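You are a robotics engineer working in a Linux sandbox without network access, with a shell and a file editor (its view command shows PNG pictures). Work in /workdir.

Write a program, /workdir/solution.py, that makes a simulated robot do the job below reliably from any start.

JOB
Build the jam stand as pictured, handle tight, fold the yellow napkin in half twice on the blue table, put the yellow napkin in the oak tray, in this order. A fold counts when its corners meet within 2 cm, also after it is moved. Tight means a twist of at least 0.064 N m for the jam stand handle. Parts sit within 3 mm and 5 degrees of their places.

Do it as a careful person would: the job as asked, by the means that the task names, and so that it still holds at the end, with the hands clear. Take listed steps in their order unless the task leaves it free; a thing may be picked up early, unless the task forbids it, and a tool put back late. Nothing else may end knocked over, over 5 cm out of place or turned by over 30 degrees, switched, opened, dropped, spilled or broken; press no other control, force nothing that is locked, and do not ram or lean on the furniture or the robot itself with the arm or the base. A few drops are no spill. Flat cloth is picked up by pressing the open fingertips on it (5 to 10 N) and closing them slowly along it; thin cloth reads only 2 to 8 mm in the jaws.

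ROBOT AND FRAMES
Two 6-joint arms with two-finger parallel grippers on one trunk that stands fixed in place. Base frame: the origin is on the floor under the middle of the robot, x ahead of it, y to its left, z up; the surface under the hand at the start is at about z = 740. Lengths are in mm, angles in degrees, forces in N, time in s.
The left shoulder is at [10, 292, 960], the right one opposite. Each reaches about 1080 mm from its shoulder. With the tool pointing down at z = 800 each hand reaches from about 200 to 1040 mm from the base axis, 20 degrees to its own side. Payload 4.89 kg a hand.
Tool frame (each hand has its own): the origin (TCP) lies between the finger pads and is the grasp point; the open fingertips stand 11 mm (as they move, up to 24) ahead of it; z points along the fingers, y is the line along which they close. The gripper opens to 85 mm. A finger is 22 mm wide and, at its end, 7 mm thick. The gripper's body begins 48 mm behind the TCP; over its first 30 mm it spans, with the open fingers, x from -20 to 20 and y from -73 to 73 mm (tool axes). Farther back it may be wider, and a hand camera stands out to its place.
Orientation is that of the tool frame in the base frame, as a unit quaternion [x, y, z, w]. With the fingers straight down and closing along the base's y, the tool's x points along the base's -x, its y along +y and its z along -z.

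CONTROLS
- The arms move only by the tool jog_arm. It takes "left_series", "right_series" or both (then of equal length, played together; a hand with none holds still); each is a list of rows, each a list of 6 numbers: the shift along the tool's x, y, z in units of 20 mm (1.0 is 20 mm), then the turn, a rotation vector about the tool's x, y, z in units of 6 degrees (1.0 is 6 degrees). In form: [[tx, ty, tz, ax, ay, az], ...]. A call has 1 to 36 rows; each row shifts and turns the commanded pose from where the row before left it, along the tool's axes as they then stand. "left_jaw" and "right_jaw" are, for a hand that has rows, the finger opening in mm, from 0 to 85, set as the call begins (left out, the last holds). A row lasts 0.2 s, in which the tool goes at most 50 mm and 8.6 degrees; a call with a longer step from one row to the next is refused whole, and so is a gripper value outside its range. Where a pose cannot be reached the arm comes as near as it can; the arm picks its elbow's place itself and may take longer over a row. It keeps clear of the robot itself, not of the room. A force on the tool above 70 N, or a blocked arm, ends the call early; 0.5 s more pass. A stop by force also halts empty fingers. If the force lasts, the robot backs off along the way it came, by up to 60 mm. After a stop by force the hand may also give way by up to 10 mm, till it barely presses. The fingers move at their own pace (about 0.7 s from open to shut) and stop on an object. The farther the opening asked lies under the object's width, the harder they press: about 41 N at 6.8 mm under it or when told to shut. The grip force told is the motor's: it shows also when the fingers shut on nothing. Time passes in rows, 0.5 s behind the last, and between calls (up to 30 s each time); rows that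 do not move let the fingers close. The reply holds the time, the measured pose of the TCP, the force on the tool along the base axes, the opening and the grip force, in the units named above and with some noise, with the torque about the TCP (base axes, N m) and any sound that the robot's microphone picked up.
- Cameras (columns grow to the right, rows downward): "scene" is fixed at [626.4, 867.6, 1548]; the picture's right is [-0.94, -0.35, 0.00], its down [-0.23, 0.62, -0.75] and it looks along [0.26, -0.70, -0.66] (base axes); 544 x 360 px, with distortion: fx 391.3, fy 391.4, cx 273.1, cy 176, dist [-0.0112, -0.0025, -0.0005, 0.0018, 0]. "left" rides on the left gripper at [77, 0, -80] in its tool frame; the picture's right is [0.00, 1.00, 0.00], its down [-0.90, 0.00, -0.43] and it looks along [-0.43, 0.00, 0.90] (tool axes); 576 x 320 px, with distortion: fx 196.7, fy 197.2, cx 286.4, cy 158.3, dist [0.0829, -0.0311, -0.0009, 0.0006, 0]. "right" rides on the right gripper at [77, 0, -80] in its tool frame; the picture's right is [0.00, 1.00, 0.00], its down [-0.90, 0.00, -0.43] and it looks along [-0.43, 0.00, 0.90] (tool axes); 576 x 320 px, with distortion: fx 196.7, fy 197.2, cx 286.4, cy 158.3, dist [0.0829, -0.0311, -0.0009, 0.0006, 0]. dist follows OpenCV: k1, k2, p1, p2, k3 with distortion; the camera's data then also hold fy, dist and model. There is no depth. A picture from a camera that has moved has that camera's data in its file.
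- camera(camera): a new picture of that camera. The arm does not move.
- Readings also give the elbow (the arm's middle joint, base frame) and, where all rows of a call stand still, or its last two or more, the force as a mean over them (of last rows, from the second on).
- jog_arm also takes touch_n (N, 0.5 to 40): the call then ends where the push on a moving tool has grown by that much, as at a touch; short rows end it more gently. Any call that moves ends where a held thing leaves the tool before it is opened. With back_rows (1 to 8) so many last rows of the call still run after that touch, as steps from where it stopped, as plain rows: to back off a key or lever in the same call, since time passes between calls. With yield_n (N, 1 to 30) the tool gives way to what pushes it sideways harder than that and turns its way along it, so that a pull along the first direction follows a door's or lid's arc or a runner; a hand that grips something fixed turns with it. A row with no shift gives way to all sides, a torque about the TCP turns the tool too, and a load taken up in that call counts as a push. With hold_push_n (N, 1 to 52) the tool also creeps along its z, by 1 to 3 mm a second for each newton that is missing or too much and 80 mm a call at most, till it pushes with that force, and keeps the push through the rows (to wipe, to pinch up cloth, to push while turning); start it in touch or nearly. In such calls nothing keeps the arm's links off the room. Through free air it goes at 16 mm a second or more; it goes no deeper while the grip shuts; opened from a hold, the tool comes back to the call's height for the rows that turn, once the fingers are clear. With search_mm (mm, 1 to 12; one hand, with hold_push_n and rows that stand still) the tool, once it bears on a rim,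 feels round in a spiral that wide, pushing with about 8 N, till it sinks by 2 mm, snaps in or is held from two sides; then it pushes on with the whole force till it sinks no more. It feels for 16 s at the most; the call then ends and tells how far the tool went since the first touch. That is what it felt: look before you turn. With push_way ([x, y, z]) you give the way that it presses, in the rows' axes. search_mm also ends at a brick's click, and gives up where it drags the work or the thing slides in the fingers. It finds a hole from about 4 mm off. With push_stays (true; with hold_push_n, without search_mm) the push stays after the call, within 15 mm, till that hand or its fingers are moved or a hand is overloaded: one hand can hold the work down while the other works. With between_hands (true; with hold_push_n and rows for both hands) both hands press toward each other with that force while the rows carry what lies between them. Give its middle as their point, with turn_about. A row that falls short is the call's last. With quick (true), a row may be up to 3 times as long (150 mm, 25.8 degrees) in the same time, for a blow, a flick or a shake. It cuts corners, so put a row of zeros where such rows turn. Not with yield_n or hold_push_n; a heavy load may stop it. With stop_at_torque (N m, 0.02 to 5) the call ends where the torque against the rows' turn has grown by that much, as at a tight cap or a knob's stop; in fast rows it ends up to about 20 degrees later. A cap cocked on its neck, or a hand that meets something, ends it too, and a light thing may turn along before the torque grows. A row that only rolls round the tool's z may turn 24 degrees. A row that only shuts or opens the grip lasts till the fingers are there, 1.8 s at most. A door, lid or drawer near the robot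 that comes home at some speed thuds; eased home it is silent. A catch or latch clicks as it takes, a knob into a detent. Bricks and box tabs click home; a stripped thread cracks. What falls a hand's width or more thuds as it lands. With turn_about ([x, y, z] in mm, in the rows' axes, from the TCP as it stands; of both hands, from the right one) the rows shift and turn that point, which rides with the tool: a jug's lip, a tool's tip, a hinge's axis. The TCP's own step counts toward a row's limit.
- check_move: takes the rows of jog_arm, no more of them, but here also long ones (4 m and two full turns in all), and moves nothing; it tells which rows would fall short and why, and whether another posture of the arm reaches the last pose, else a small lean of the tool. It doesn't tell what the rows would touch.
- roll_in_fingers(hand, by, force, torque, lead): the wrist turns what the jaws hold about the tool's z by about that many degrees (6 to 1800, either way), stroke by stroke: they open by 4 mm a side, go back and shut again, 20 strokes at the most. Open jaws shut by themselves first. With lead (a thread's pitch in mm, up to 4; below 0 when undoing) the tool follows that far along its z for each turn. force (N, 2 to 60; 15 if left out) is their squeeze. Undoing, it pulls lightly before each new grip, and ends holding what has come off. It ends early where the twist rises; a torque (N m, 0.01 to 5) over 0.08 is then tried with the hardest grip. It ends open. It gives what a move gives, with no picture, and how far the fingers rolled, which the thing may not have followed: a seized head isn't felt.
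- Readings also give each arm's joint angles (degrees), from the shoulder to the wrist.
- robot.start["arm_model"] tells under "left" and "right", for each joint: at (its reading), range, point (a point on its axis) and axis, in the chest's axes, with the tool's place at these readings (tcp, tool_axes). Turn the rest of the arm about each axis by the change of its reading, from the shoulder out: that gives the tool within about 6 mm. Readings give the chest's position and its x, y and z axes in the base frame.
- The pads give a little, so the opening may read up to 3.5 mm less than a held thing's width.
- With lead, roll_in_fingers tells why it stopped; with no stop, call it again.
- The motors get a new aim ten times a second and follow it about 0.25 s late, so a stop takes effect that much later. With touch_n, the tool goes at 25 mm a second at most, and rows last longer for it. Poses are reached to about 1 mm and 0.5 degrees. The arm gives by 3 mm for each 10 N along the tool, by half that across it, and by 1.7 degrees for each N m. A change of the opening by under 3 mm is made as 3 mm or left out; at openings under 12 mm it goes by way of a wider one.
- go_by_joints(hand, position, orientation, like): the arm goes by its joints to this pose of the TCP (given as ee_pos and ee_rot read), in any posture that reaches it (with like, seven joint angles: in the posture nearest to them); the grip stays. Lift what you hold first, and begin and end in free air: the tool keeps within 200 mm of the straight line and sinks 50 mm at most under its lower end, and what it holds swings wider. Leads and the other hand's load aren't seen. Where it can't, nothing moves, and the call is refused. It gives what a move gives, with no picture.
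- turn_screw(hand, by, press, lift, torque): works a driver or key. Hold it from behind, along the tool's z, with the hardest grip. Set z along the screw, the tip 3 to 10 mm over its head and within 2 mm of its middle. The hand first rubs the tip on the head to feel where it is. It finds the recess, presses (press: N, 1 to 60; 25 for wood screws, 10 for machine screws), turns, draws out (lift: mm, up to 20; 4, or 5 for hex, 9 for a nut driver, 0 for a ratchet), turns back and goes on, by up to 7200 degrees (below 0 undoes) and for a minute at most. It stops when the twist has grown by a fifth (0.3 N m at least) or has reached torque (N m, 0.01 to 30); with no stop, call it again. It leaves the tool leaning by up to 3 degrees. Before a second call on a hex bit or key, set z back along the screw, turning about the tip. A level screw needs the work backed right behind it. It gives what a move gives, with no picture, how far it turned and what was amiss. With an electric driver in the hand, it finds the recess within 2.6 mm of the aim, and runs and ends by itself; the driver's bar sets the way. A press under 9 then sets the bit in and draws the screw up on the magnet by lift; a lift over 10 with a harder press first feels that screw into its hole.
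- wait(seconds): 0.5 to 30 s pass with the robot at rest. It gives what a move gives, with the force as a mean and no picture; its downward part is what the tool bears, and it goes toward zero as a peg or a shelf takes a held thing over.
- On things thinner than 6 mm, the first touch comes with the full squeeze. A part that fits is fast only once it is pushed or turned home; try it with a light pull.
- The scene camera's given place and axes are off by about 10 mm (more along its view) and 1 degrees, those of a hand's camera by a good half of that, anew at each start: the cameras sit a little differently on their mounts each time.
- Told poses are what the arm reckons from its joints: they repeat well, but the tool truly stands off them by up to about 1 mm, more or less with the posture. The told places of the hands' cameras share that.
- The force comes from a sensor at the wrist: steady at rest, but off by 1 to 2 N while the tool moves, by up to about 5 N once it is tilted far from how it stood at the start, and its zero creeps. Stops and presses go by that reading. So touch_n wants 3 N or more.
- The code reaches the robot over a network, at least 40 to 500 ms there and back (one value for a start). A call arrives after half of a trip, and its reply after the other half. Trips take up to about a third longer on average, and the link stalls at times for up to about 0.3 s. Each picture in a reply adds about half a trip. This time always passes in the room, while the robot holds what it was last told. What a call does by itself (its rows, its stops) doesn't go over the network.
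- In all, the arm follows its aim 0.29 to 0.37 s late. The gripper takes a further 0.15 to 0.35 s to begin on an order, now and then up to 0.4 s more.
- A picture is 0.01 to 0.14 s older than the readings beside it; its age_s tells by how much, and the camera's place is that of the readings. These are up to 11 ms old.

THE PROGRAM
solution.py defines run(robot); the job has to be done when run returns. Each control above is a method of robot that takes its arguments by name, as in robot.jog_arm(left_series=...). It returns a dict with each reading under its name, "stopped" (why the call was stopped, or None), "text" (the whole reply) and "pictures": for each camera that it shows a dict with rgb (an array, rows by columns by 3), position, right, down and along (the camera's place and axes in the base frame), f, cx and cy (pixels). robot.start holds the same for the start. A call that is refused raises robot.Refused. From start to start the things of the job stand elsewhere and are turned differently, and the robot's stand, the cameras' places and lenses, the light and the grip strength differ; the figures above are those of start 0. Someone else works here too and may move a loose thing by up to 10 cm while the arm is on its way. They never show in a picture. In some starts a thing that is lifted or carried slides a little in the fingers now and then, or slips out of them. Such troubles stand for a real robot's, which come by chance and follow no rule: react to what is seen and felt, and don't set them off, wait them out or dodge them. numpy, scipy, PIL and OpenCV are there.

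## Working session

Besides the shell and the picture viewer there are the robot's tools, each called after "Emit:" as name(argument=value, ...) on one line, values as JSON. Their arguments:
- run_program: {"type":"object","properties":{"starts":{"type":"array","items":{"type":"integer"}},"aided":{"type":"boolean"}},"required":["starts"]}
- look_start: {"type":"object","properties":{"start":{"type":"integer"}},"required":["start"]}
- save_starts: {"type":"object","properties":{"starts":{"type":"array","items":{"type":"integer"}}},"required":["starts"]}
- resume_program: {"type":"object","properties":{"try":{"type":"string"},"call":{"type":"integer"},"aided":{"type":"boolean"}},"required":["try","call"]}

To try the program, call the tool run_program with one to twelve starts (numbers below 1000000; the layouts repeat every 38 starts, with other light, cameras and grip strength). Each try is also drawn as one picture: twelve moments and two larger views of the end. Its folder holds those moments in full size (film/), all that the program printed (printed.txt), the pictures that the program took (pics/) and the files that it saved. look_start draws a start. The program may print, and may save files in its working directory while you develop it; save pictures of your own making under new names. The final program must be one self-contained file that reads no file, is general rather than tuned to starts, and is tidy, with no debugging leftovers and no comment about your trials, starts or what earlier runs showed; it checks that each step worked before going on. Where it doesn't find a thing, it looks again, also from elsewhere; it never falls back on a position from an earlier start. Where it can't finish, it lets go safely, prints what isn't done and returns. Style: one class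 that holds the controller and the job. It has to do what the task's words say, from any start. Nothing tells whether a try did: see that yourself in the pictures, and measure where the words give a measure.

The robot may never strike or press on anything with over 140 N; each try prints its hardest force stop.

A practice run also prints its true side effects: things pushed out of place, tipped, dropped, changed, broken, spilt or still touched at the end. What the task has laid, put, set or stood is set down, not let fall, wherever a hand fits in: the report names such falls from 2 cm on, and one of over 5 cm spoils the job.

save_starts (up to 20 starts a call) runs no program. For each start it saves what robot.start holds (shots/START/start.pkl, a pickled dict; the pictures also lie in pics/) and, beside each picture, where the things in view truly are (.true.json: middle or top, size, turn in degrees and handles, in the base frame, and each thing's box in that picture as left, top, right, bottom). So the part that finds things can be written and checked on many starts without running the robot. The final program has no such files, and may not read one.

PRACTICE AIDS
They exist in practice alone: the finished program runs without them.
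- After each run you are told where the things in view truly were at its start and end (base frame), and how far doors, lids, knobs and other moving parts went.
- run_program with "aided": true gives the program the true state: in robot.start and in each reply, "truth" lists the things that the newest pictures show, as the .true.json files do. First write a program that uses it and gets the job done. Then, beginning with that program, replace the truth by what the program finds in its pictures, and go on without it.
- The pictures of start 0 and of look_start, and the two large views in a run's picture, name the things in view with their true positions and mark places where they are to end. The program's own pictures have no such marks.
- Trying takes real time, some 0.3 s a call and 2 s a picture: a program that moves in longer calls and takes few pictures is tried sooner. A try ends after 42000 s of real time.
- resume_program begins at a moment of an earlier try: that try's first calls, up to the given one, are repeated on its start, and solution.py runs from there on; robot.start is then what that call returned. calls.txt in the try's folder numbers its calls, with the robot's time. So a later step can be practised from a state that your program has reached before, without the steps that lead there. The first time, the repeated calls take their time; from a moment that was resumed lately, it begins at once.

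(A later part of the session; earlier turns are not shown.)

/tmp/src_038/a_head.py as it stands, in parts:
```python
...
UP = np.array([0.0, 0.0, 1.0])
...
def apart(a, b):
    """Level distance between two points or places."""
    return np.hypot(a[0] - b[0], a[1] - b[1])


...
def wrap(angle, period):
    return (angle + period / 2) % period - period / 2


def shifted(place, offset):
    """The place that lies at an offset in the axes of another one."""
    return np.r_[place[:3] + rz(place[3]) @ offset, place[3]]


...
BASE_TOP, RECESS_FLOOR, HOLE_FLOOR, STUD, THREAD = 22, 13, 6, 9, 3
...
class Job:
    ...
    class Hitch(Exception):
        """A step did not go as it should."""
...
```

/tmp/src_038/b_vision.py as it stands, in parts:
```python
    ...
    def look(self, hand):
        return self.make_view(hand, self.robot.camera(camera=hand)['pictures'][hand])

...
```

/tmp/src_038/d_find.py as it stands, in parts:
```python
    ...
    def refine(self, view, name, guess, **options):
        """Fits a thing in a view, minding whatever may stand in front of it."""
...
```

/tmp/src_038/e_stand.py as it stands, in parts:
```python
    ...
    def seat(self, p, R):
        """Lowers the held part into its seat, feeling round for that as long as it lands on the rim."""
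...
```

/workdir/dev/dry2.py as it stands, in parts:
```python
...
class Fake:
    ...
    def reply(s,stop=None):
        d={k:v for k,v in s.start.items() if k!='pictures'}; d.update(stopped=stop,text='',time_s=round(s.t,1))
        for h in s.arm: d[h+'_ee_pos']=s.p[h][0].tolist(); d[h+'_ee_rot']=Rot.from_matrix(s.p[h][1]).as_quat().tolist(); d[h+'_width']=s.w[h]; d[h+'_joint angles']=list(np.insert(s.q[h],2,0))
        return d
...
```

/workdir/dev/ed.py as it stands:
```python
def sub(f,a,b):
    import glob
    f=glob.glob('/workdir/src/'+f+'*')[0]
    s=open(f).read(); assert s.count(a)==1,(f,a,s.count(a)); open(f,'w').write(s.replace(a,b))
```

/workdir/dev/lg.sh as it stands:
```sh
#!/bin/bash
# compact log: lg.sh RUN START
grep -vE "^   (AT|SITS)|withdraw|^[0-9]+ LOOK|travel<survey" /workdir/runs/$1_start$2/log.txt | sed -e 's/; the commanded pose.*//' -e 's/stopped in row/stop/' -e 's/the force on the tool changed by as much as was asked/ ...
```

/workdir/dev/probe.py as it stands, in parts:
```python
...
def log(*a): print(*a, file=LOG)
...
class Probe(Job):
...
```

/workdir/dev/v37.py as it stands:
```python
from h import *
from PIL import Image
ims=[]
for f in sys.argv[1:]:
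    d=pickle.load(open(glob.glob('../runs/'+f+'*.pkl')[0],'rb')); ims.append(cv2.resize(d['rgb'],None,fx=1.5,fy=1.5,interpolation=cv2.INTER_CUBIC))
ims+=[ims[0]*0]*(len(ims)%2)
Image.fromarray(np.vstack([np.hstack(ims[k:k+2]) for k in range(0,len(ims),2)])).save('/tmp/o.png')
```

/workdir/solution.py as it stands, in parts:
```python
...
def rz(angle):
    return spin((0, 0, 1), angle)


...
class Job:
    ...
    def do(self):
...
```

```bash
cd /workdir/dev; cat > e62.py <<'E'
from ed import sub
sub('d_', '''        """Takes a close look at a loose thing just before acting on it."""
        old = self.loose[name][index]
        place, sight, match = self.refine(view or self.look('right'), name, old)
        if sight < 0.08 or match < 0.5:
            raise self.Hitch(f'the {name} is no longer where it was')
        if name == 'base' and apart(place, old) < 4:
            place = old + wrap(place - old, 180) * sight / (sight + 0.5)
''', '''        """Takes a close look at a loose thing just before acting on it.

        Too little of the base is in sight from close by to follow it, so its place is only checked and corrected.
        """
        old, view = self.loose[name][index], view or self.look('right')
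        if name == 'base':
            place, sight, match = self.refine(view, name, old, play=(6, 6, 0, 3), reach=3)
            there = match > 0.62 and apart(place, old) < 4
            place = old + wrap(place - old, 180) * sight / (sight + 0.5)
        else:
            place, sight, match = self.refine(view, name, old)
            there = match > 0.5
        if sight < 0.08 or not there:
            raise self.Hitch(f'the {name} is no longer where it was')
''')
sub('e_', '''        """Lowers the held part into its seat, feeling round for that as long as it lands on the rim."""
''', '''        """Lowers the held part into its seat, feeling round for that as long as it lands on the rim.

        Tells how far above the given pose it has come to rest.
        """
''')
sub('e_', '''pokes[:, 2].max() - 0.78 * depth):
                return
''', '''pokes[:, 2].max() - 0.78 * depth):
                return height
''')
sub('e_', '''            self.seat(p + error * UP, R)
''', '''            if self.seat(p + error * UP, R) < -THREAD / 2:
                raise self.Hitch('the handle has come down beside its stud')
''')
sub('f_', 'shifted(tray, (66, 66, 5))', 'shifted(tray, (68, 58, 5))')
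E
python e62.py; grep -A1 "LOOK right stance" ../runs/038_*/log.txt | grep "FIT base" | sed 's/.*moved//' | awk '{print $(NF-2), $NF}' | sort | uniq -c | sort -k3 | head -8; cat inj4.py
```

```text
      1 0.31 0.97
      1 0.33 1.00
      1 0.34 1.00
      1 0.37 1.00
      1 0.39 1.00
      2 0.42 1.00
      3 0.29 1.00
      4 0.31 1.00
from PIL import Image
SEATS['base'][:] = [s for s in SEATS['base'] if s[0] in ('handle', 'spoon')]
class Inj(Probe):
    shots = 0; mode = None
    def stance(self, carrier, offset):
        r = Probe.stance(self, carrier, offset)
        due = shifted(self.loose[carrier][0], offset)
        log('   STANCE', carrier, offset, round(r[1], 1), self.true('spoon', due), self.true('base', self.loose['base'][0]))
        return r
    def straighten_spoon(self, offset):
        Probe.straighten_spoon(self, offset)
        for _ in range(2):
            t = self.rng.choice([36, 42, 48, 58, 72, 90]); s = self.rng.choice([-1, 1]); log('INJECT', offset, -s * t)
            due = shifted(self.loose['base'][0], offset)
            self.twirl(shifted(due, (2 * np.sign(offset[0]), 0, 129)), s * 35, s * (90 - t), 0, 14)
            Probe.straighten_spoon(self, offset)
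    def snap(self):
        self.shots += 1
        Image.fromarray(self.robot.camera(camera='right')['pictures']['right']['rgb']).save('s_%02d_right.png' % self.shots); self.calls += 1
    def move(self, ways, *a, **k):
        if sys._getframe(1).f_code.co_name == 'lay_in_tray' and 'left' in ways:
            w = ways['left']
            if self.mode is None and len(w) == 2:
                self.mode = 1
                if self.V == 1:
                    st = np.array([self.table_edge, sys._getframe(1).f_locals['y'], TABLE])
                    w = [w[0], self.by_tips(st + (62, 45, 66), rz(-45) @ ry(-30) @ rz(90) @ DOWN)]
                self.go('right', *self.overlook('right', (600, 190, TABLE), 480, 36))
                for p in w:
                    Probe.move(self, {'left': [p]}, *a, **k); self.snap()
                return
            if self.mode == 1 and len(w) == 3:
                self.mode = 2
                Probe.move(self, {'left': w[:1]}, *a, **k); self.snap()
                Probe.move(self, {'left': w[1:]}, *a, **k); self.snap()
                return
        return Probe.move(self, ways, *a, **k)
def run(robot):
    j = Inj(robot); j.rng = np.random.default_rng(int(abs(sum(robot.start['right_ee_pos'])) * 10) + int(robot.start['pictures']['scene']['rgb'].sum() % 1000))
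    j.V = j.rng.integers(2); log('VAR', j.V)
    try: j.do()
    except Exception: log('FAILED', traceback.format_exc()); print(traceback.format_exc()[-600:])
    log('END', j.reply['time_s'])
```

```bash
cd /workdir; cat > dev/inj5.py <<'E'
class Inj(Probe):
    def bring(self, offset, yaw, hover):
        if self.rng.random() < 0.55:
            name, base = self.held.name, self.loose['base'][0]
            if name == 'handle': d = rz(self.rng.uniform(0, 360))[:, 0] * self.rng.uniform(8, 40)
            elif name == 'spoon': d = np.array([np.sign(offset[0]) * 7, 0, 0])
            else: d = np.array([self.rng.uniform(-8, 8), np.sign(offset[1]) * self.rng.uniform(7, 14), 0])
            self.loose['base'][0] = shifted(base, d); log('INJECT', name, d, base)
        return Probe.bring(self, offset, yaw, hover)
    def find_base_again(self):
        Probe.find_base_again(self); log('   AGAIN', self.loose['base'][0])
def run(robot):
    j = Inj(robot); j.rng = np.random.default_rng(int(abs(sum(robot.start['right_ee_pos'])) * 10) + int(robot.start['pictures']['scene']['rgb'].sum() % 1000))
    try: j.do()
    except Exception: log('FAILED', traceback.format_exc()); print(traceback.format_exc()[-600:])
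    log('END', j.reply['time_s'])
E
cat src/[a-y]_*.py dev/probe.py dev/inj5.py > solution.py; python -m py_compile solution.py
```

```text
(no output)
```

Emit:
run_program(starts=[3010,3007,3011,3005,2017,2022,2033,2028])

```text
start 3010: the program ran to its end; ended at 620 s after 243 calls; force stops 0; side effects: none; picture: runs/039_start3010/film.png
truly, at the start (base frame, mm): jam stand base middle [673.0, -339.0, 755.0], turned -94.0 degrees; marmalade pot middle [803.0, -200.0, 770.0], turned -80.0 degrees; jam pot lid middle [854.0, -296.0, 754.0], turned -84.0 degrees; raspberry jam pot middle [774.0, -337.0, 770.0], turned -84.0 degrees; jam pot lid middle [942.0, -409.0, 754.0], turned -97.0 degrees; jam spoon middle [779.0, -446.0, 804.0], turned -89.0 degrees; jam spoon middle [831.0, -445.0, 804.0], turned -89.0 degrees; jam stand handle middle [963.0, -209.0, 751.0], turned 178.0 degrees; yellow napkin middle [835.0, 25.0, 741.0], its own corners [[637.0, 177.0, 741.0], [679.0, -172.0, 741.0], [1034.0, -129.0, 741.0], [991.0, 221.0, 741.0]], 99% lying open; blue table top [960.0, 20.0, 740.0], turned -90.0 degrees; napkin tray top [955.0, 385.0, 745.0], turned -91.0 degrees; spoon block middle [805.0, -446.0, 751.0], turned -89.0 degrees
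truly, at the end (base frame, mm): jam stand base middle [674.0, -339.0, 755.0], turned -94.0 degrees; marmalade pot middle [678.0, -286.0, 783.0], turned -130.0 degrees; jam pot lid middle [678.0, -286.0, 821.0], turned -134.0 degrees; raspberry jam pot middle [670.0, -392.0, 783.0], turned -42.0 degrees; jam pot lid middle [670.0, -391.0, 821.0], turned -55.0 degrees; jam spoon middle [705.0, -341.0, 804.0], turned -95.0 degrees; jam spoon middle [642.0, -336.0, 804.0], turned -95.0 degrees; jam stand handle middle [674.0, -339.0, 820.0], turned -18.0 degrees; yellow napkin middle [958.0, 386.0, 747.0], its own corners [[1043.0, 472.0, 747.0], [1037.0, 472.0, 748.0], [1038.0, 472.0, 749.0], [1044.0, 473.0, 746.0]], 26% lying open; blue table top [960.0, 20.0, 740.0], turned -90.0 degrees; napkin tray top [955.0, 385.0, 745.0], turned -91.0 degrees; spoon block middle [805.0, -446.0, 751.0], turned -89.0 degrees
The jam stand is built, and the napkin lies folded in the tray.

start 3007: the program ran to its end; ended at 652 s after 238 calls; force stops 0; side effects: none; picture: runs/039_start3007/film.png
truly, at the start (base frame, mm): jam stand base middle [687.0, -299.0, 755.0], turned -86.0 degrees; marmalade pot middle [802.0, -210.0, 770.0], turned -85.0 degrees; jam pot lid middle [884.0, -252.0, 754.0], turned -100.0 degrees; raspberry jam pot middle [806.0, -311.0, 770.0], turned -87.0 degrees; jam pot lid middle [926.0, -402.0, 754.0], turned -114.0 degrees; jam spoon middle [739.0, -436.0, 804.0], turned -93.0 degrees; jam spoon middle [790.0, -438.0, 804.0], turned -93.0 degrees; jam stand handle middle [1002.0, -214.0, 751.0], turned -139.0 degrees; yellow napkin middle [835.0, 25.0, 741.0], its own corners [[637.0, 177.0, 741.0], [679.0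, -172.0, 741.0], [1034.0, -129.0, 741.0], [991.0, 221.0, 741.0]], 99% lying open; blue table top [960.0, 20.0, 740.0], turned -90.0 degrees; napkin tray top [890.0, 406.0, 745.0], turned -66.0 degrees; spoon block middle [765.0, -437.0, 751.0], turned -93.0 degrees
truly, at the end (base frame, mm): jam stand base middle [687.0, -299.0, 755.0], turned -87.0 degrees; marmalade pot middle [683.0, -246.0, 783.0], turned -126.0 degrees; jam pot lid middle [683.0, -247.0, 821.0], turned -141.0 degrees; raspberry jam pot middle [690.0, -352.0, 783.0], turned -40.0 degrees; jam pot lid middle [689.0, -352.0, 821.0], turned -67.0 degrees; jam spoon middle [718.0, -297.0, 804.0], turned -86.0 degrees; jam spoon middle [655.0, -301.0, 804.0], turned -86.0 degrees; jam stand handle middle [687.0, -299.0, 820.0], turned -42.0 degrees; yellow napkin middle [883.0, 408.0, 747.0], its own corners [[937.0, 518.0, 746.0], [930.0, 516.0, 747.0], [931.0, 515.0, 749.0], [936.0, 519.0, 746.0]], 26% lying open; blue table top [960.0, 20.0, 740.0], turned -90.0 degrees; napkin tray top [890.0, 406.0, 745.0], turned -66.0 degrees; spoon block middle [765.0, -437.0, 751.0], turned -93.0 degrees; oak tray middle [890.0, 406.0, 757.0], turned -66.0 degrees
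The jam stand is built, and the napkin lies folded in the tray.

start 3011: the program ran to its end; ended at 600 s after 229 calls; force stops 0; side effects: none; picture: runs/039_start3011/film.png
truly, at the start (base frame, mm): jam stand base middle [688.0, -317.0, 755.0], turned -90.0 degrees; marmalade pot middle [800.0, -236.0, 770.0], turned -76.0 degrees; jam pot lid middle [909.0, -254.0, 754.0], turned -107.0 degrees; raspberry jam pot middle [785.0, -315.0, 770.0], turned -88.0 degrees; jam pot lid middle [960.0, -398.0, 754.0], turned -76.0 degrees; jam spoon middle [840.0, -456.0, 804.0], turned -66.0 degrees; jam spoon middle [887.0, -434.0, 804.0], turned -66.0 degrees; jam stand handle middle [999.0, -230.0, 751.0], turned 164.0 degrees; yellow napkin middle [835.0, 25.0, 741.0], its own corners [[637.0, 177.0, 741.0], [679.0, -172.0, 741.0], [1034.0, -129.0, 741.0], [991.0, 221.0, 741.0]], 99% lying open; blue table top [960.0, 20.0, 740.0], turned -90.0 degrees; napkin tray top [879.0, 431.0, 745.0], turned -68.0 degrees; spoon block middle [863.0, -445.0, 751.0], turned -66.0 degrees
truly, at the end (base frame, mm): jam stand base middle [688.0, -318.0, 755.0], turned -91.0 degrees; marmalade pot middle [688.0, -264.0, 783.0], turned -107.0 degrees; jam pot lid middle [688.0, -265.0, 821.0], turned -153.0 degrees; raspberry jam pot middle [688.0, -371.0, 783.0], turned -44.0 degrees; jam pot lid middle [688.0, -370.0, 821.0], turned 28.0 degrees; jam spoon middle [720.0, -318.0, 804.0], turned -91.0 degrees; jam spoon middle [656.0, -317.0, 804.0], turned -90.0 degrees; jam stand handle middle [688.0, -318.0, 820.0], turned -21.0 degrees; yellow napkin middle [871.0, 442.0, 750.0], its own corners [[910.0, 557.0, 747.0], [926.0, 544.0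, 746.0], [925.0, 545.0, 749.0], [914.0, 559.0, 746.0]], 25% lying open; blue table top [960.0, 20.0, 740.0], turned -90.0 degrees; napkin tray top [879.0, 431.0, 745.0], turned -68.0 degrees; spoon block middle [863.0, -445.0, 751.0], turned -66.0 degrees; oak tray middle [879.0, 431.0, 757.0], turned -68.0 degrees
The jam stand is built, and the napkin lies folded in the tray.

start 3005: the program ran to its end; ended at 626 s after 231 calls; force stops 0; side effects: none; picture: runs/039_start3005/film.png
truly, at the start (base frame, mm): jam stand base middle [684.0, -273.0, 755.0], turned -89.0 degrees; marmalade pot middle [793.0, -251.0, 770.0], turned -86.0 degrees; jam pot lid middle [913.0, -189.0, 754.0], turned -73.0 degrees; raspberry jam pot middle [804.0, -328.0, 770.0], turned -84.0 degrees; jam pot lid middle [835.0, -411.0, 754.0], turned -102.0 degrees; jam spoon middle [703.0, -433.0, 804.0], turned -91.0 degrees; jam spoon middle [755.0, -433.0, 804.0], turned -91.0 degrees; jam stand handle middle [1019.0, -276.0, 751.0], turned 164.0 degrees; yellow napkin middle [835.0, 25.0, 741.0], its own corners [[637.0, 177.0, 741.0], [679.0, -172.0, 741.0], [1034.0, -129.0, 741.0], [991.0, 221.0, 741.0]], 99% lying open; blue table top [960.0, 20.0, 740.0], turned -90.0 degrees; napkin tray top [939.0, 374.0, 745.0], turned -91.0 degrees; spoon block middle [729.0, -433.0, 751.0], turned -91.0 degrees; oak tray middle [939.0, 374.0, 757.0], turned -91.0 degrees
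truly, at the end (base frame, mm): jam stand base middle [684.0, -273.0, 755.0], turned -90.0 degrees; marmalade pot middle [684.0, -220.0, 783.0], turned -131.0 degrees; jam pot lid middle [684.0, -326.0, 821.0], turned -27.0 degrees; raspberry jam pot middle [684.0, -326.0, 783.0], turned -39.0 degrees; jam pot lid middle [683.0, -220.0, 821.0], turned -147.0 degrees; jam spoon middle [716.0, -273.0, 804.0], turned -90.0 degrees; jam spoon middle [652.0, -273.0, 804.0], turned -89.0 degrees; jam stand handle middle [684.0, -273.0, 820.0], turned -25.0 degrees; yellow napkin middle [939.0, 378.0, 748.0], its own corners [[1021.0, 465.0, 747.0], [1021.0, 461.0, 748.0], [1020.0, 461.0, 749.0], [1023.0, 466.0, 746.0]], 26% lying open; blue table top [960.0, 20.0, 740.0], turned -90.0 degrees; napkin tray top [939.0, 374.0, 745.0], turned -91.0 degrees; spoon block middle [729.0, -433.0, 751.0], turned -91.0 degrees
The jam stand is built, and the napkin lies folded in the tray.

start 2017: the program ran to its end; ended at 612 s after 237 calls; force stops 0; side effects: none; picture: runs/039_start2017/film.png
truly, at the start (base frame, mm): jam stand base middle [684.0, -273.0, 755.0], turned -89.0 degrees; marmalade pot middle [793.0, -251.0, 770.0], turned -86.0 degrees; jam pot lid middle [913.0, -189.0, 754.0], turned -73.0 degrees; raspberry jam pot middle [804.0, -328.0, 770.0], turned -84.0 degrees; jam pot lid middle [835.0, -411.0, 754.0], turned -102.0 degrees; jam spoon middle [703.0, -433.0, 804.0], turned -91.0 degrees; jam spoon middle [755.0, -433.0, 804.0], turned -91.0 degrees; jam stand handle middle [1019.0, -276.0, 751.0], turned 164.0 degrees; yellow napkin middle [835.0, 25.0, 741.0], its own corners [[637.0, 177.0, 741.0], [679.0, -172.0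, 741.0], [1034.0, -129.0, 741.0], [991.0, 221.0, 741.0]], 99% lying open; blue table top [960.0, 20.0, 740.0], turned -90.0 degrees; napkin tray top [939.0, 374.0, 745.0], turned -91.0 degrees; spoon block middle [729.0, -433.0, 751.0], turned -91.0 degrees
truly, at the end (base frame, mm): jam stand base middle [683.0, -273.0, 755.0], turned -89.0 degrees; marmalade pot middle [683.0, -220.0, 783.0], turned -131.0 degrees; jam pot lid middle [684.0, -326.0, 821.0], turned -27.0 degrees; raspberry jam pot middle [684.0, -326.0, 783.0], turned -38.0 degrees; jam pot lid middle [683.0, -220.0, 821.0], turned -144.0 degrees; jam spoon middle [715.0, -273.0, 804.0], turned -89.0 degrees; jam spoon middle [652.0, -273.0, 804.0], turned -89.0 degrees; jam stand handle middle [683.0, -273.0, 820.0], turned -29.0 degrees; yellow napkin middle [941.0, 379.0, 748.0], its own corners [[1029.0, 461.0, 747.0], [1023.0, 461.0, 748.0], [1025.0, 460.0, 749.0], [1031.0, 461.0, 746.0]], 25% lying open; blue table top [960.0, 20.0, 740.0], turned -90.0 degrees; napkin tray top [939.0, 374.0, 745.0], turned -91.0 degrees; spoon block middle [729.0, -433.0, 751.0], turned -91.0 degrees
The jam stand is built, and the napkin lies folded in the tray.

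start 2022: the program ran to its end; ended at 613 s after 241 calls; force stops 0; side effects: none; picture: runs/039_start2022/film.png
truly, at the start (base frame, mm): jam stand base middle [673.0, -339.0, 755.0], turned -94.0 degrees; marmalade pot middle [803.0, -200.0, 770.0], turned -80.0 degrees; jam pot lid middle [854.0, -296.0, 754.0], turned -84.0 degrees; raspberry jam pot middle [774.0, -337.0, 770.0], turned -84.0 degrees; jam pot lid middle [942.0, -409.0, 754.0], turned -97.0 degrees; jam spoon middle [779.0, -446.0, 804.0], turned -89.0 degrees; jam spoon middle [831.0, -445.0, 804.0], turned -89.0 degrees; jam stand handle middle [963.0, -209.0, 751.0], turned 178.0 degrees; yellow napkin middle [835.0, 25.0, 741.0], its own corners [[637.0, 177.0, 741.0], [679.0, -172.0, 741.0], [1034.0, -129.0, 741.0], [991.0, 221.0, 741.0]], 99% lying open; blue table top [960.0, 20.0, 740.0], turned -90.0 degrees; napkin tray top [955.0, 385.0, 745.0], turned -91.0 degrees; spoon block middle [805.0, -446.0, 751.0], turned -89.0 degrees
truly, at the end (base frame, mm): jam stand base middle [673.0, -338.0, 755.0], turned -94.0 degrees; marmalade pot middle [676.0, -285.0, 783.0], turned -129.0 degrees; jam pot lid middle [677.0, -285.0, 821.0], turned -135.0 degrees; raspberry jam pot middle [669.0, -391.0, 783.0], turned 47.0 degrees; jam pot lid middle [670.0, -391.0, 821.0], turned -53.0 degrees; jam spoon middle [705.0, -341.0, 804.0], turned -94.0 degrees; jam spoon middle [642.0, -336.0, 804.0], turned -94.0 degrees; jam stand handle middle [673.0, -338.0, 820.0], turned -27.0 degrees; yellow napkin middle [957.0, 389.0, 747.0], its own corners [[1042.0, 476.0, 747.0], [1036.0, 474.0, 748.0], [1037.0, 474.0, 749.0], [1043.0, 475.0, 746.0]], 26%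 lying open; blue table top [960.0, 20.0, 740.0], turned -90.0 degrees; napkin tray top [955.0, 385.0, 745.0], turned -91.0 degrees; spoon block middle [805.0, -446.0, 751.0], turned -89.0 degrees
The jam stand is built, and the napkin lies folded in the tray.

start 2033: the program ran to its end; ended at 638 s after 255 calls; force stops 0; side effects: none; picture: runs/039_start2033/film.png
truly, at the start (base frame, mm): jam stand base middle [685.0, -310.0, 755.0], turned -93.0 degrees; marmalade pot middle [808.0, -201.0, 770.0], turned -82.0 degrees; jam pot lid middle [899.0, -193.0, 754.0], turned -97.0 degrees; raspberry jam pot middle [792.0, -282.0, 770.0], turned -101.0 degrees; jam pot lid middle [896.0, -359.0, 754.0], turned -92.0 degrees; jam spoon middle [768.0, -445.0, 804.0], turned -90.0 degrees; jam spoon middle [820.0, -445.0, 804.0], turned -90.0 degrees; jam stand handle middle [1000.0, -255.0, 751.0], turned -169.0 degrees; yellow napkin middle [835.0, 25.0, 741.0], its own corners [[637.0, 177.0, 741.0], [679.0, -172.0, 741.0], [1034.0, -129.0, 741.0], [991.0, 221.0, 741.0]], 99% lying open; blue table top [960.0, 20.0, 740.0], turned -90.0 degrees; napkin tray top [800.0, 400.0, 745.0], turned -114.0 degrees; spoon block middle [794.0, -445.0, 751.0], turned -90.0 degrees
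truly, at the end (base frame, mm): jam stand base middle [684.0, -309.0, 755.0], turned -94.0 degrees; marmalade pot middle [688.0, -255.0, 783.0], turned -117.0 degrees; jam pot lid middle [680.0, -361.0, 821.0], turned -55.0 degrees; raspberry jam pot middle [680.0, -362.0, 783.0], turned -63.0 degrees; jam pot lid middle [689.0, -256.0, 821.0], turned -139.0 degrees; jam spoon middle [716.0, -311.0, 804.0], turned -94.0 degrees; jam spoon middle [652.0, -306.0, 804.0], turned -94.0 degrees; jam stand handle middle [684.0, -309.0, 820.0], turned -38.0 degrees; yellow napkin middle [799.0, 388.0, 747.0], its own corners [[911.0, 439.0, 747.0], [905.0, 436.0, 748.0], [905.0, 434.0, 749.0], [911.0, 440.0, 746.0]], 26% lying open; blue table top [960.0, 20.0, 740.0], turned -90.0 degrees; napkin tray top [800.0, 400.0, 745.0], turned -114.0 degrees; oak tray middle [800.0, 400.0, 757.0], turned -114.0 degrees; spoon block middle [794.0, -445.0, 751.0], turned -90.0 degrees
The jam stand is built, and the napkin lies folded in the tray.

start 2028: the program ran to its end; ended at 584 s after 231 calls; force stops 0; side effects: none; picture: runs/039_start2028/film.png
truly, at the start (base frame, mm): jam stand base middle [679.0, -344.0, 755.0], turned -82.0 degrees; marmalade pot middle [793.0, -217.0, 770.0], turned -98.0 degrees; jam pot lid middle [948.0, -251.0, 754.0], turned -58.0 degrees; raspberry jam pot middle [788.0, -316.0, 770.0], turned -92.0 degrees; jam pot lid middle [950.0, -341.0, 754.0], turned -105.0 degrees; jam spoon middle [873.0, -445.0, 804.0], turned -107.0 degrees; jam spoon middle [922.0, -460.0, 804.0], turned -107.0 degrees; jam stand handle middle [1070.0, -228.0, 751.0], turned -163.0 degrees; yellow napkin middle [835.0, 25.0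, 741.0], its own corners [[637.0, 177.0, 741.0], [679.0, -172.0, 741.0], [1034.0, -129.0, 741.0], [991.0, 221.0, 741.0]], 99% lying open; blue table top [960.0, 20.0, 740.0], turned -90.0 degrees; napkin tray top [941.0, 431.0, 745.0], turned -82.0 degrees
truly, at the end (base frame, mm): jam stand base middle [679.0, -344.0, 755.0], turned -82.0 degrees; marmalade pot middle [672.0, -291.0, 783.0], turned -135.0 degrees; jam pot lid middle [672.0, -292.0, 821.0], turned -96.0 degrees; raspberry jam pot middle [686.0, -397.0, 783.0], turned -39.0 degrees; jam pot lid middle [686.0, -397.0, 821.0], turned -37.0 degrees; jam spoon middle [710.0, -340.0, 804.0], turned -82.0 degrees; jam spoon middle [647.0, -349.0, 804.0], turned -82.0 degrees; jam stand handle middle [679.0, -344.0, 820.0], turned -162.0 degrees; yellow napkin middle [942.0, 435.0, 748.0], its own corners [[1013.0, 533.0, 747.0], [1008.0, 531.0, 748.0], [1009.0, 530.0, 749.0], [1014.0, 533.0, 746.0]], 26% lying open; blue table top [960.0, 20.0, 740.0], turned -90.0 degrees; napkin tray top [941.0, 431.0, 745.0], turned -82.0 degrees; spoon block middle [897.0, -453.0, 751.0], turned -107.0 degrees
The jam stand is built, and the napkin lies folded in the tray.
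```

```bash
cd /workdir; grep -h -E "INJECT|AGAIN|HITCH" runs/039_*/log.txt | cut -c1-120 | head -70; dev/lg.sh 039 3011 | tail -42
```

```text
INJECT handle [ 7.5 19.8  0. ] [ 684.  -273.7  740.     0.6]
   AGAIN [ 684.5 -273.9  740.     0.3]
INJECT marmalade [-5.6  8.6  0. ] [ 683.9 -273.2  740.     0.7]
   AGAIN [ 683.9 -273.7  740.     0.6]
INJECT raspberry [-1.5 -7.   0. ] [ 684.1 -273.7  740.     0.8]
   AGAIN [ 684.3 -274.   740.     0.5]
INJECT lid [7.1 8.2 0. ] [ 684.1 -273.7  740.     0.5]
   AGAIN [ 684.7 -273.4  740.     0.6]
INJECT spoon [7 0 0] [ 683.9 -273.4  740.     0.6]
   AGAIN [ 684.5 -273.5  740.     0.7]
INJECT handle [  1.6 -17.2   0. ] [ 674.1 -337.7  740.    -3.7]
   AGAIN [ 674.2 -337.5  740.    -3.9]
HITCH Hitch('the raspberry is no longer where it was')
INJECT raspberry [ -2.5 -12.6   0. ] [ 673.9 -336.9  740.    -3.6]
   AGAIN [ 673.8 -336.8  740.    -3.7]
INJECT lid [ -4.7 -12.9   0. ] [ 673.8 -337.1  740.    -3.6]
   AGAIN [ 674.1 -337.2  740.    -3.9]
INJECT spoon [-7  0  0] [ 673.9 -337.1  740.    -3.9]
   AGAIN [ 673.8 -337.   740.    -3.9]
INJECT lid [0.5 8.4 0. ] [ 679.1 -344.1  740.     7.7]
   AGAIN [ 679.5 -344.2  740.     7.4]
INJECT lid [ -0.1 -12.2   0. ] [ 679.3 -343.9  740.     7.5]
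   AGAIN [ 679.2 -344.   740.     7.6]
INJECT spoon [7 0 0] [ 679.3 -344.1  740.     7.6]
   AGAIN [ 679.5 -344.5  740.     7.3]
INJECT spoon [-7  0  0] [ 679.2 -344.1  740.     7.5]
   AGAIN [ 679.1 -344.2  740.     7.5]
INJECT handle [-16.7  -0.1   0. ] [ 685.5 -310.   740.    -2.8]
   AGAIN [ 685.8 -310.2  740.    -3. ]
INJECT marmalade [2.9 7.1 0. ] [ 684.  -309.   740.    -4.4]
   AGAIN [ 684.5 -309.   740.    -4.7]
INJECT raspberry [-5.7 -8.2  0. ] [ 684.  -309.7  740.    -4.6]
   AGAIN [ 683.9 -308.8  740.    -4.1]
INJECT lid [ 7. 11.  0.] [ 683.7 -308.6  740.    -4.1]
   AGAIN [ 684.7 -309.   740.    -4.3]
INJECT spoon [7 0 0] [ 683.8 -309.   740.    -4.3]
   AGAIN [ 684.4 -309.   740.    -4.2]
INJECT spoon [-7  0  0] [ 684.1 -309.1  740.    -4.3]
HITCH Hitch('stopped in row 9 (right hand): the held thing left the tool; the commanded pose is now the measured one')
INJECT spoon [-7  0  0] [ 683.9 -309.3  740.    -4.4]
   AGAIN [ 684.3 -309.3  740.    -4.4]
INJECT handle [ 30.9 -14.1   0. ] [ 682.9 -272.3  740.     0.7]
   AGAIN [ 683.7 -272.6  740.     0.5]
INJECT marmalade [-1.6  8.7  0. ] [ 683.1 -272.3  740.     0.5]
   AGAIN [ 683.4 -272.4  740.     0.2]
INJECT lid [-0.5 11.6  0. ] [ 683.1 -272.6  740.     0.5]
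   AGAIN [ 683.3 -272.2  740.     0.4]
INJECT lid [-6.6 -8.8  0. ] [ 683.1 -272.6  740.     0.4]
   AGAIN [ 682.7 -272.8  740.     0.4]
INJECT spoon [-7  0  0] [ 683.  -272.5  740.     0.4]
   AGAIN [ 683.1 -272.6  740.     0.5]
INJECT handle [ 10.9 -18.2   0. ] [ 686.4 -298.4  740.     3.7]
   AGAIN [ 686.6 -298.8  740.     3.7]
INJECT marmalade [3.3 8.1 0. ] [ 686.2 -298.6  740.     3.6]
   AGAIN [ 686.1 -298.5  740.     3.7]
INJECT raspberry [  6.7 -12.6   0. ] [ 686.3 -298.7  740.     3.4]
   AGAIN [ 686.6 -299.   740.     3.4]
INJECT lid [-7.1 -8.5  0. ] [ 686.1 -299.1  740.     3.4]
   AGAIN [ 686.2 -298.7  740.     3.3]
INJECT spoon [7 0 0] [ 685.9 -298.5  740.     3.2]
   AGAIN [ 686.4 -298.9  740.     3.2]
INJECT spoon [-7  0  0] [ 686.3 -298.8  740.     3.3]
   AGAIN [ 686.1 -298.6  740.     3.5]
INJECT handle [ 14.1 -14.3   0. ] [ 673.7 -337.9  740.    -4.1]
   AGAIN [ 674.2 -337.9  740.    -3.8]
INJECT marmalade [ 6.3 11.8  0. ] [ 674.  -337.8  740.    -4.4]
   AGAIN [ 674.3 -338.   740.    -4.7]
HITCH Hitch('the raspberry is no longer where it was')
INJECT lid [6.2 8.5 0. ] [ 673.3 -337.4  740.    -4.1]
   AGAIN [ 673.8 -338.1  740.    -4.6]
191 L 514.8 fold_once [758.0, 185.7, 771.2] F [1.2, -1.2, -0.6] w 2.1 21.6 
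191 fold_once [758.5, -140.0, 771.1] F [1.4, -0.5, -0.3] w 2.1 32.9 
192 L 516.9 fold_once [757.9, 185.7, 771.2] F [1.52, -1.32, -0.58] w 25.2 0.0 
193 L 518.8 fold_once [758.4, 185.5, 861.4] F [1.5, -1.0, -1.1] w 25.2 0.0 
194 L 522.3 look_at_napkin<fold_once [747.7, 83.1, 950.6] F [1.1, -0.5, -0.2] w 85.0 0.0 
 CLOTH (array([681.6, 22.7, 742. ]), np.float64(0.2), array([159.5, 351. ]), np.True_)
196 L 526.9 fold_again [559.6, 57.1, 828.8] F [-1.6, 5.5, -0.5] w 62.3 0.0 
197 L 530.1 take_at_edge<fold_again [590.5, -140.4, 753.1] F [-2.0, 6.3, -0.1] w 62.3 0.0 
198 L 531.8 take_at_edge<fold_again [594.2, -140.5, 752.1] F [-2.9, 5.7, -0.1] w 62.3 0.1 stop 5 (left hand): T
199 L 533.3 take_at_edge<fold_again [591.0, -139.8, 761.6] F [-2.2, 5.9, -0.6] w 62.3 0.0 
200 L 535.4 take_at_edge<fold_again [576.1, -139.9, 751.8] F [-0.9, 6.1, -0.3] w 2.1 33.3 
201 L 536.4 take_at_edge<fold_again [576.1, -139.8, 751.8] F [-0.94, 6.19, 0.0] w 2.1 32.1 
202 L 544.1 fold_again [579.1, 188.7, 760.8] F [-2.6, 6.3, -0.2] w 2.1 33.3 
202 fold_again [734.1, 181.2, 773.6] F [0.4, -0.4, -0.3] w 2.1 32.5 
203 L 546.0 fold_again [579.1, 188.6, 760.8] F [-2.45, 6.23, 0.29] w 14.0 0.0 
204 L 548.7 fold_again [529.2, 189.5, 821.0] F [-1.9, 6.3, -0.5] w 14.0 0.0 
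205 fold_again [734.0, 181.2, 773.7] F [0.35, -0.38, -0.48] w 22.0 0.1 
206 fold_again [694.5, 122.1, 873.6] F [0.6, -0.2, -0.8] w 22.0 0.0 
207 look_at_napkin<fold_again [731.5, 89.1, 954.2] F [0.5, -0.2, -0.9] w 85.0 0.0 
 CLOTH (array([682.2, 115.5, 742. ]), np.float64(2.2), array([163.6, 177.2]), np.True_)
209 find_tray<lay_in_tray [816.4, 83.8, 1091.6] F [1.8, -0.5, -2.2] w 85.0 0.1 
 TRAY [880.1 432.3 740. 21.9] 
211 L 562.7 lay_in_tray [530.6, 185.8, 819.8] F [-2.4, 6.3, -0.2] w 50.0 0.1 
212 L 564.8 take_at_edge<lay_in_tray [590.3, 186.4, 752.6] F [-2.7, 6.5, -0.4] w 61.9 0.0 
213 L 566.6 take_at_edge<lay_in_tray [594.4, 185.6, 752.9] F [-3.4, 6.2, -1.1] w 61.9 0.5 stop 5 (left hand): T
214 L 568.1 take_at_edge<lay_in_tray [591.6, 186.1, 761.0] F [-2.1, 6.3, -0.4] w 61.9 0.0 
215 L 570.2 take_at_edge<lay_in_tray [575.6, 186.2, 752.2] F [-1.2, 6.1, 2.1] w 3.1 32.7 
216 L 571.2 take_at_edge<lay_in_tray [575.6, 186.1, 752.2] F [-1.23, 6.2, 2.28] w 3.1 32.8 
217 L 574.3 lay_in_tray [632.1, 249.9, 822.4] F [-2.5, 3.9, 0.3] w 2.8 33.4 
218 find_tray<lay_in_tray [816.3, 83.8, 1091.9] F [1.8, -0.7, -2.1] w 85.0 0.0 
 TRAY [880.3 431.9 740. 21.7] 
220 L 583.3 lay_in_tray [922.2, 510.5, 779.9] F [-0.1, -1.5, 3.8] w 2.8 33.0 
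221 L 585.5 lay_in_tray [922.2, 511.1, 777.8] F [0.0, 0.4, -0.1] w 14.0 0.0 
222 L 586.7 lay_in_tray [922.3, 511.1, 777.9] F [0.15, 0.05, -0.05] w 14.0 0.1 
223 L 589.6 lay_in_tray [921.1, 510.9, 889.4] F [0.2, -0.5, -0.6] w 14.0 0.1 
224 lay_in_tray [581.6, -330.7, 1037.9] F [0.1, -0.1, -0.1] w 85.0 0.0 
225 L 594.8 look_at_napkin<lay_in_tray [915.5, 431.5, 956.7] F [0.0, 0.1, -0.3] w 85.0 0.1 
 CLOTH (array([870.2, 436.5, 748. ]), np.float64(20.2), array([169.8, 189.3]), np.False_)
227 L 596.8 look_at_napkin<lay_in_tray [937.3, 472.2, 988.3] F [-0.5, 0.5, -0.1] w 85.0 0.0 
 CLOTH (array([870.1, 436.8, 748. ]), np.float64(19.3), array([169.8, 191. ]), np.False_)
229 L 600.4 lay_in_tray [578.7, 330.9, 1040.5] F [0.0, 0.0, -0.7] w 85.0 0.1 
END 600.4
```

```bash
cd /workdir/dev; ls ../runs/039_start3011/ | tail -14; python v37.py $(cd ../runs; ls 039_start3011/p*.pkl | tail -6 | sed 's/_.*pkl//; s/^039/039_start3011/' >/dev/null; ls 039_start3011/p*.pkl | tail -6 | cut -c1-18)
```

```text
p176_left_calibrate-fold_once.pkl
p178_left_calibrate-fold_once.pkl
p180_left_calibrate-fold_once.pkl
p183_left_fold_once.pkl
p184_right_fold_once.pkl
p195_left_look_at_napkin-fold_once.pkl
p208_right_look_at_napkin-fold_again.pkl
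p210_right_find_tray-lay_in_tray.pkl
p219_right_find_tray-lay_in_tray.pkl
p226_left_look_at_napkin-lay_in_tray.pkl
p228_left_look_at_napkin-lay_in_tray.pkl
pics
printed.txt
solution.py
```

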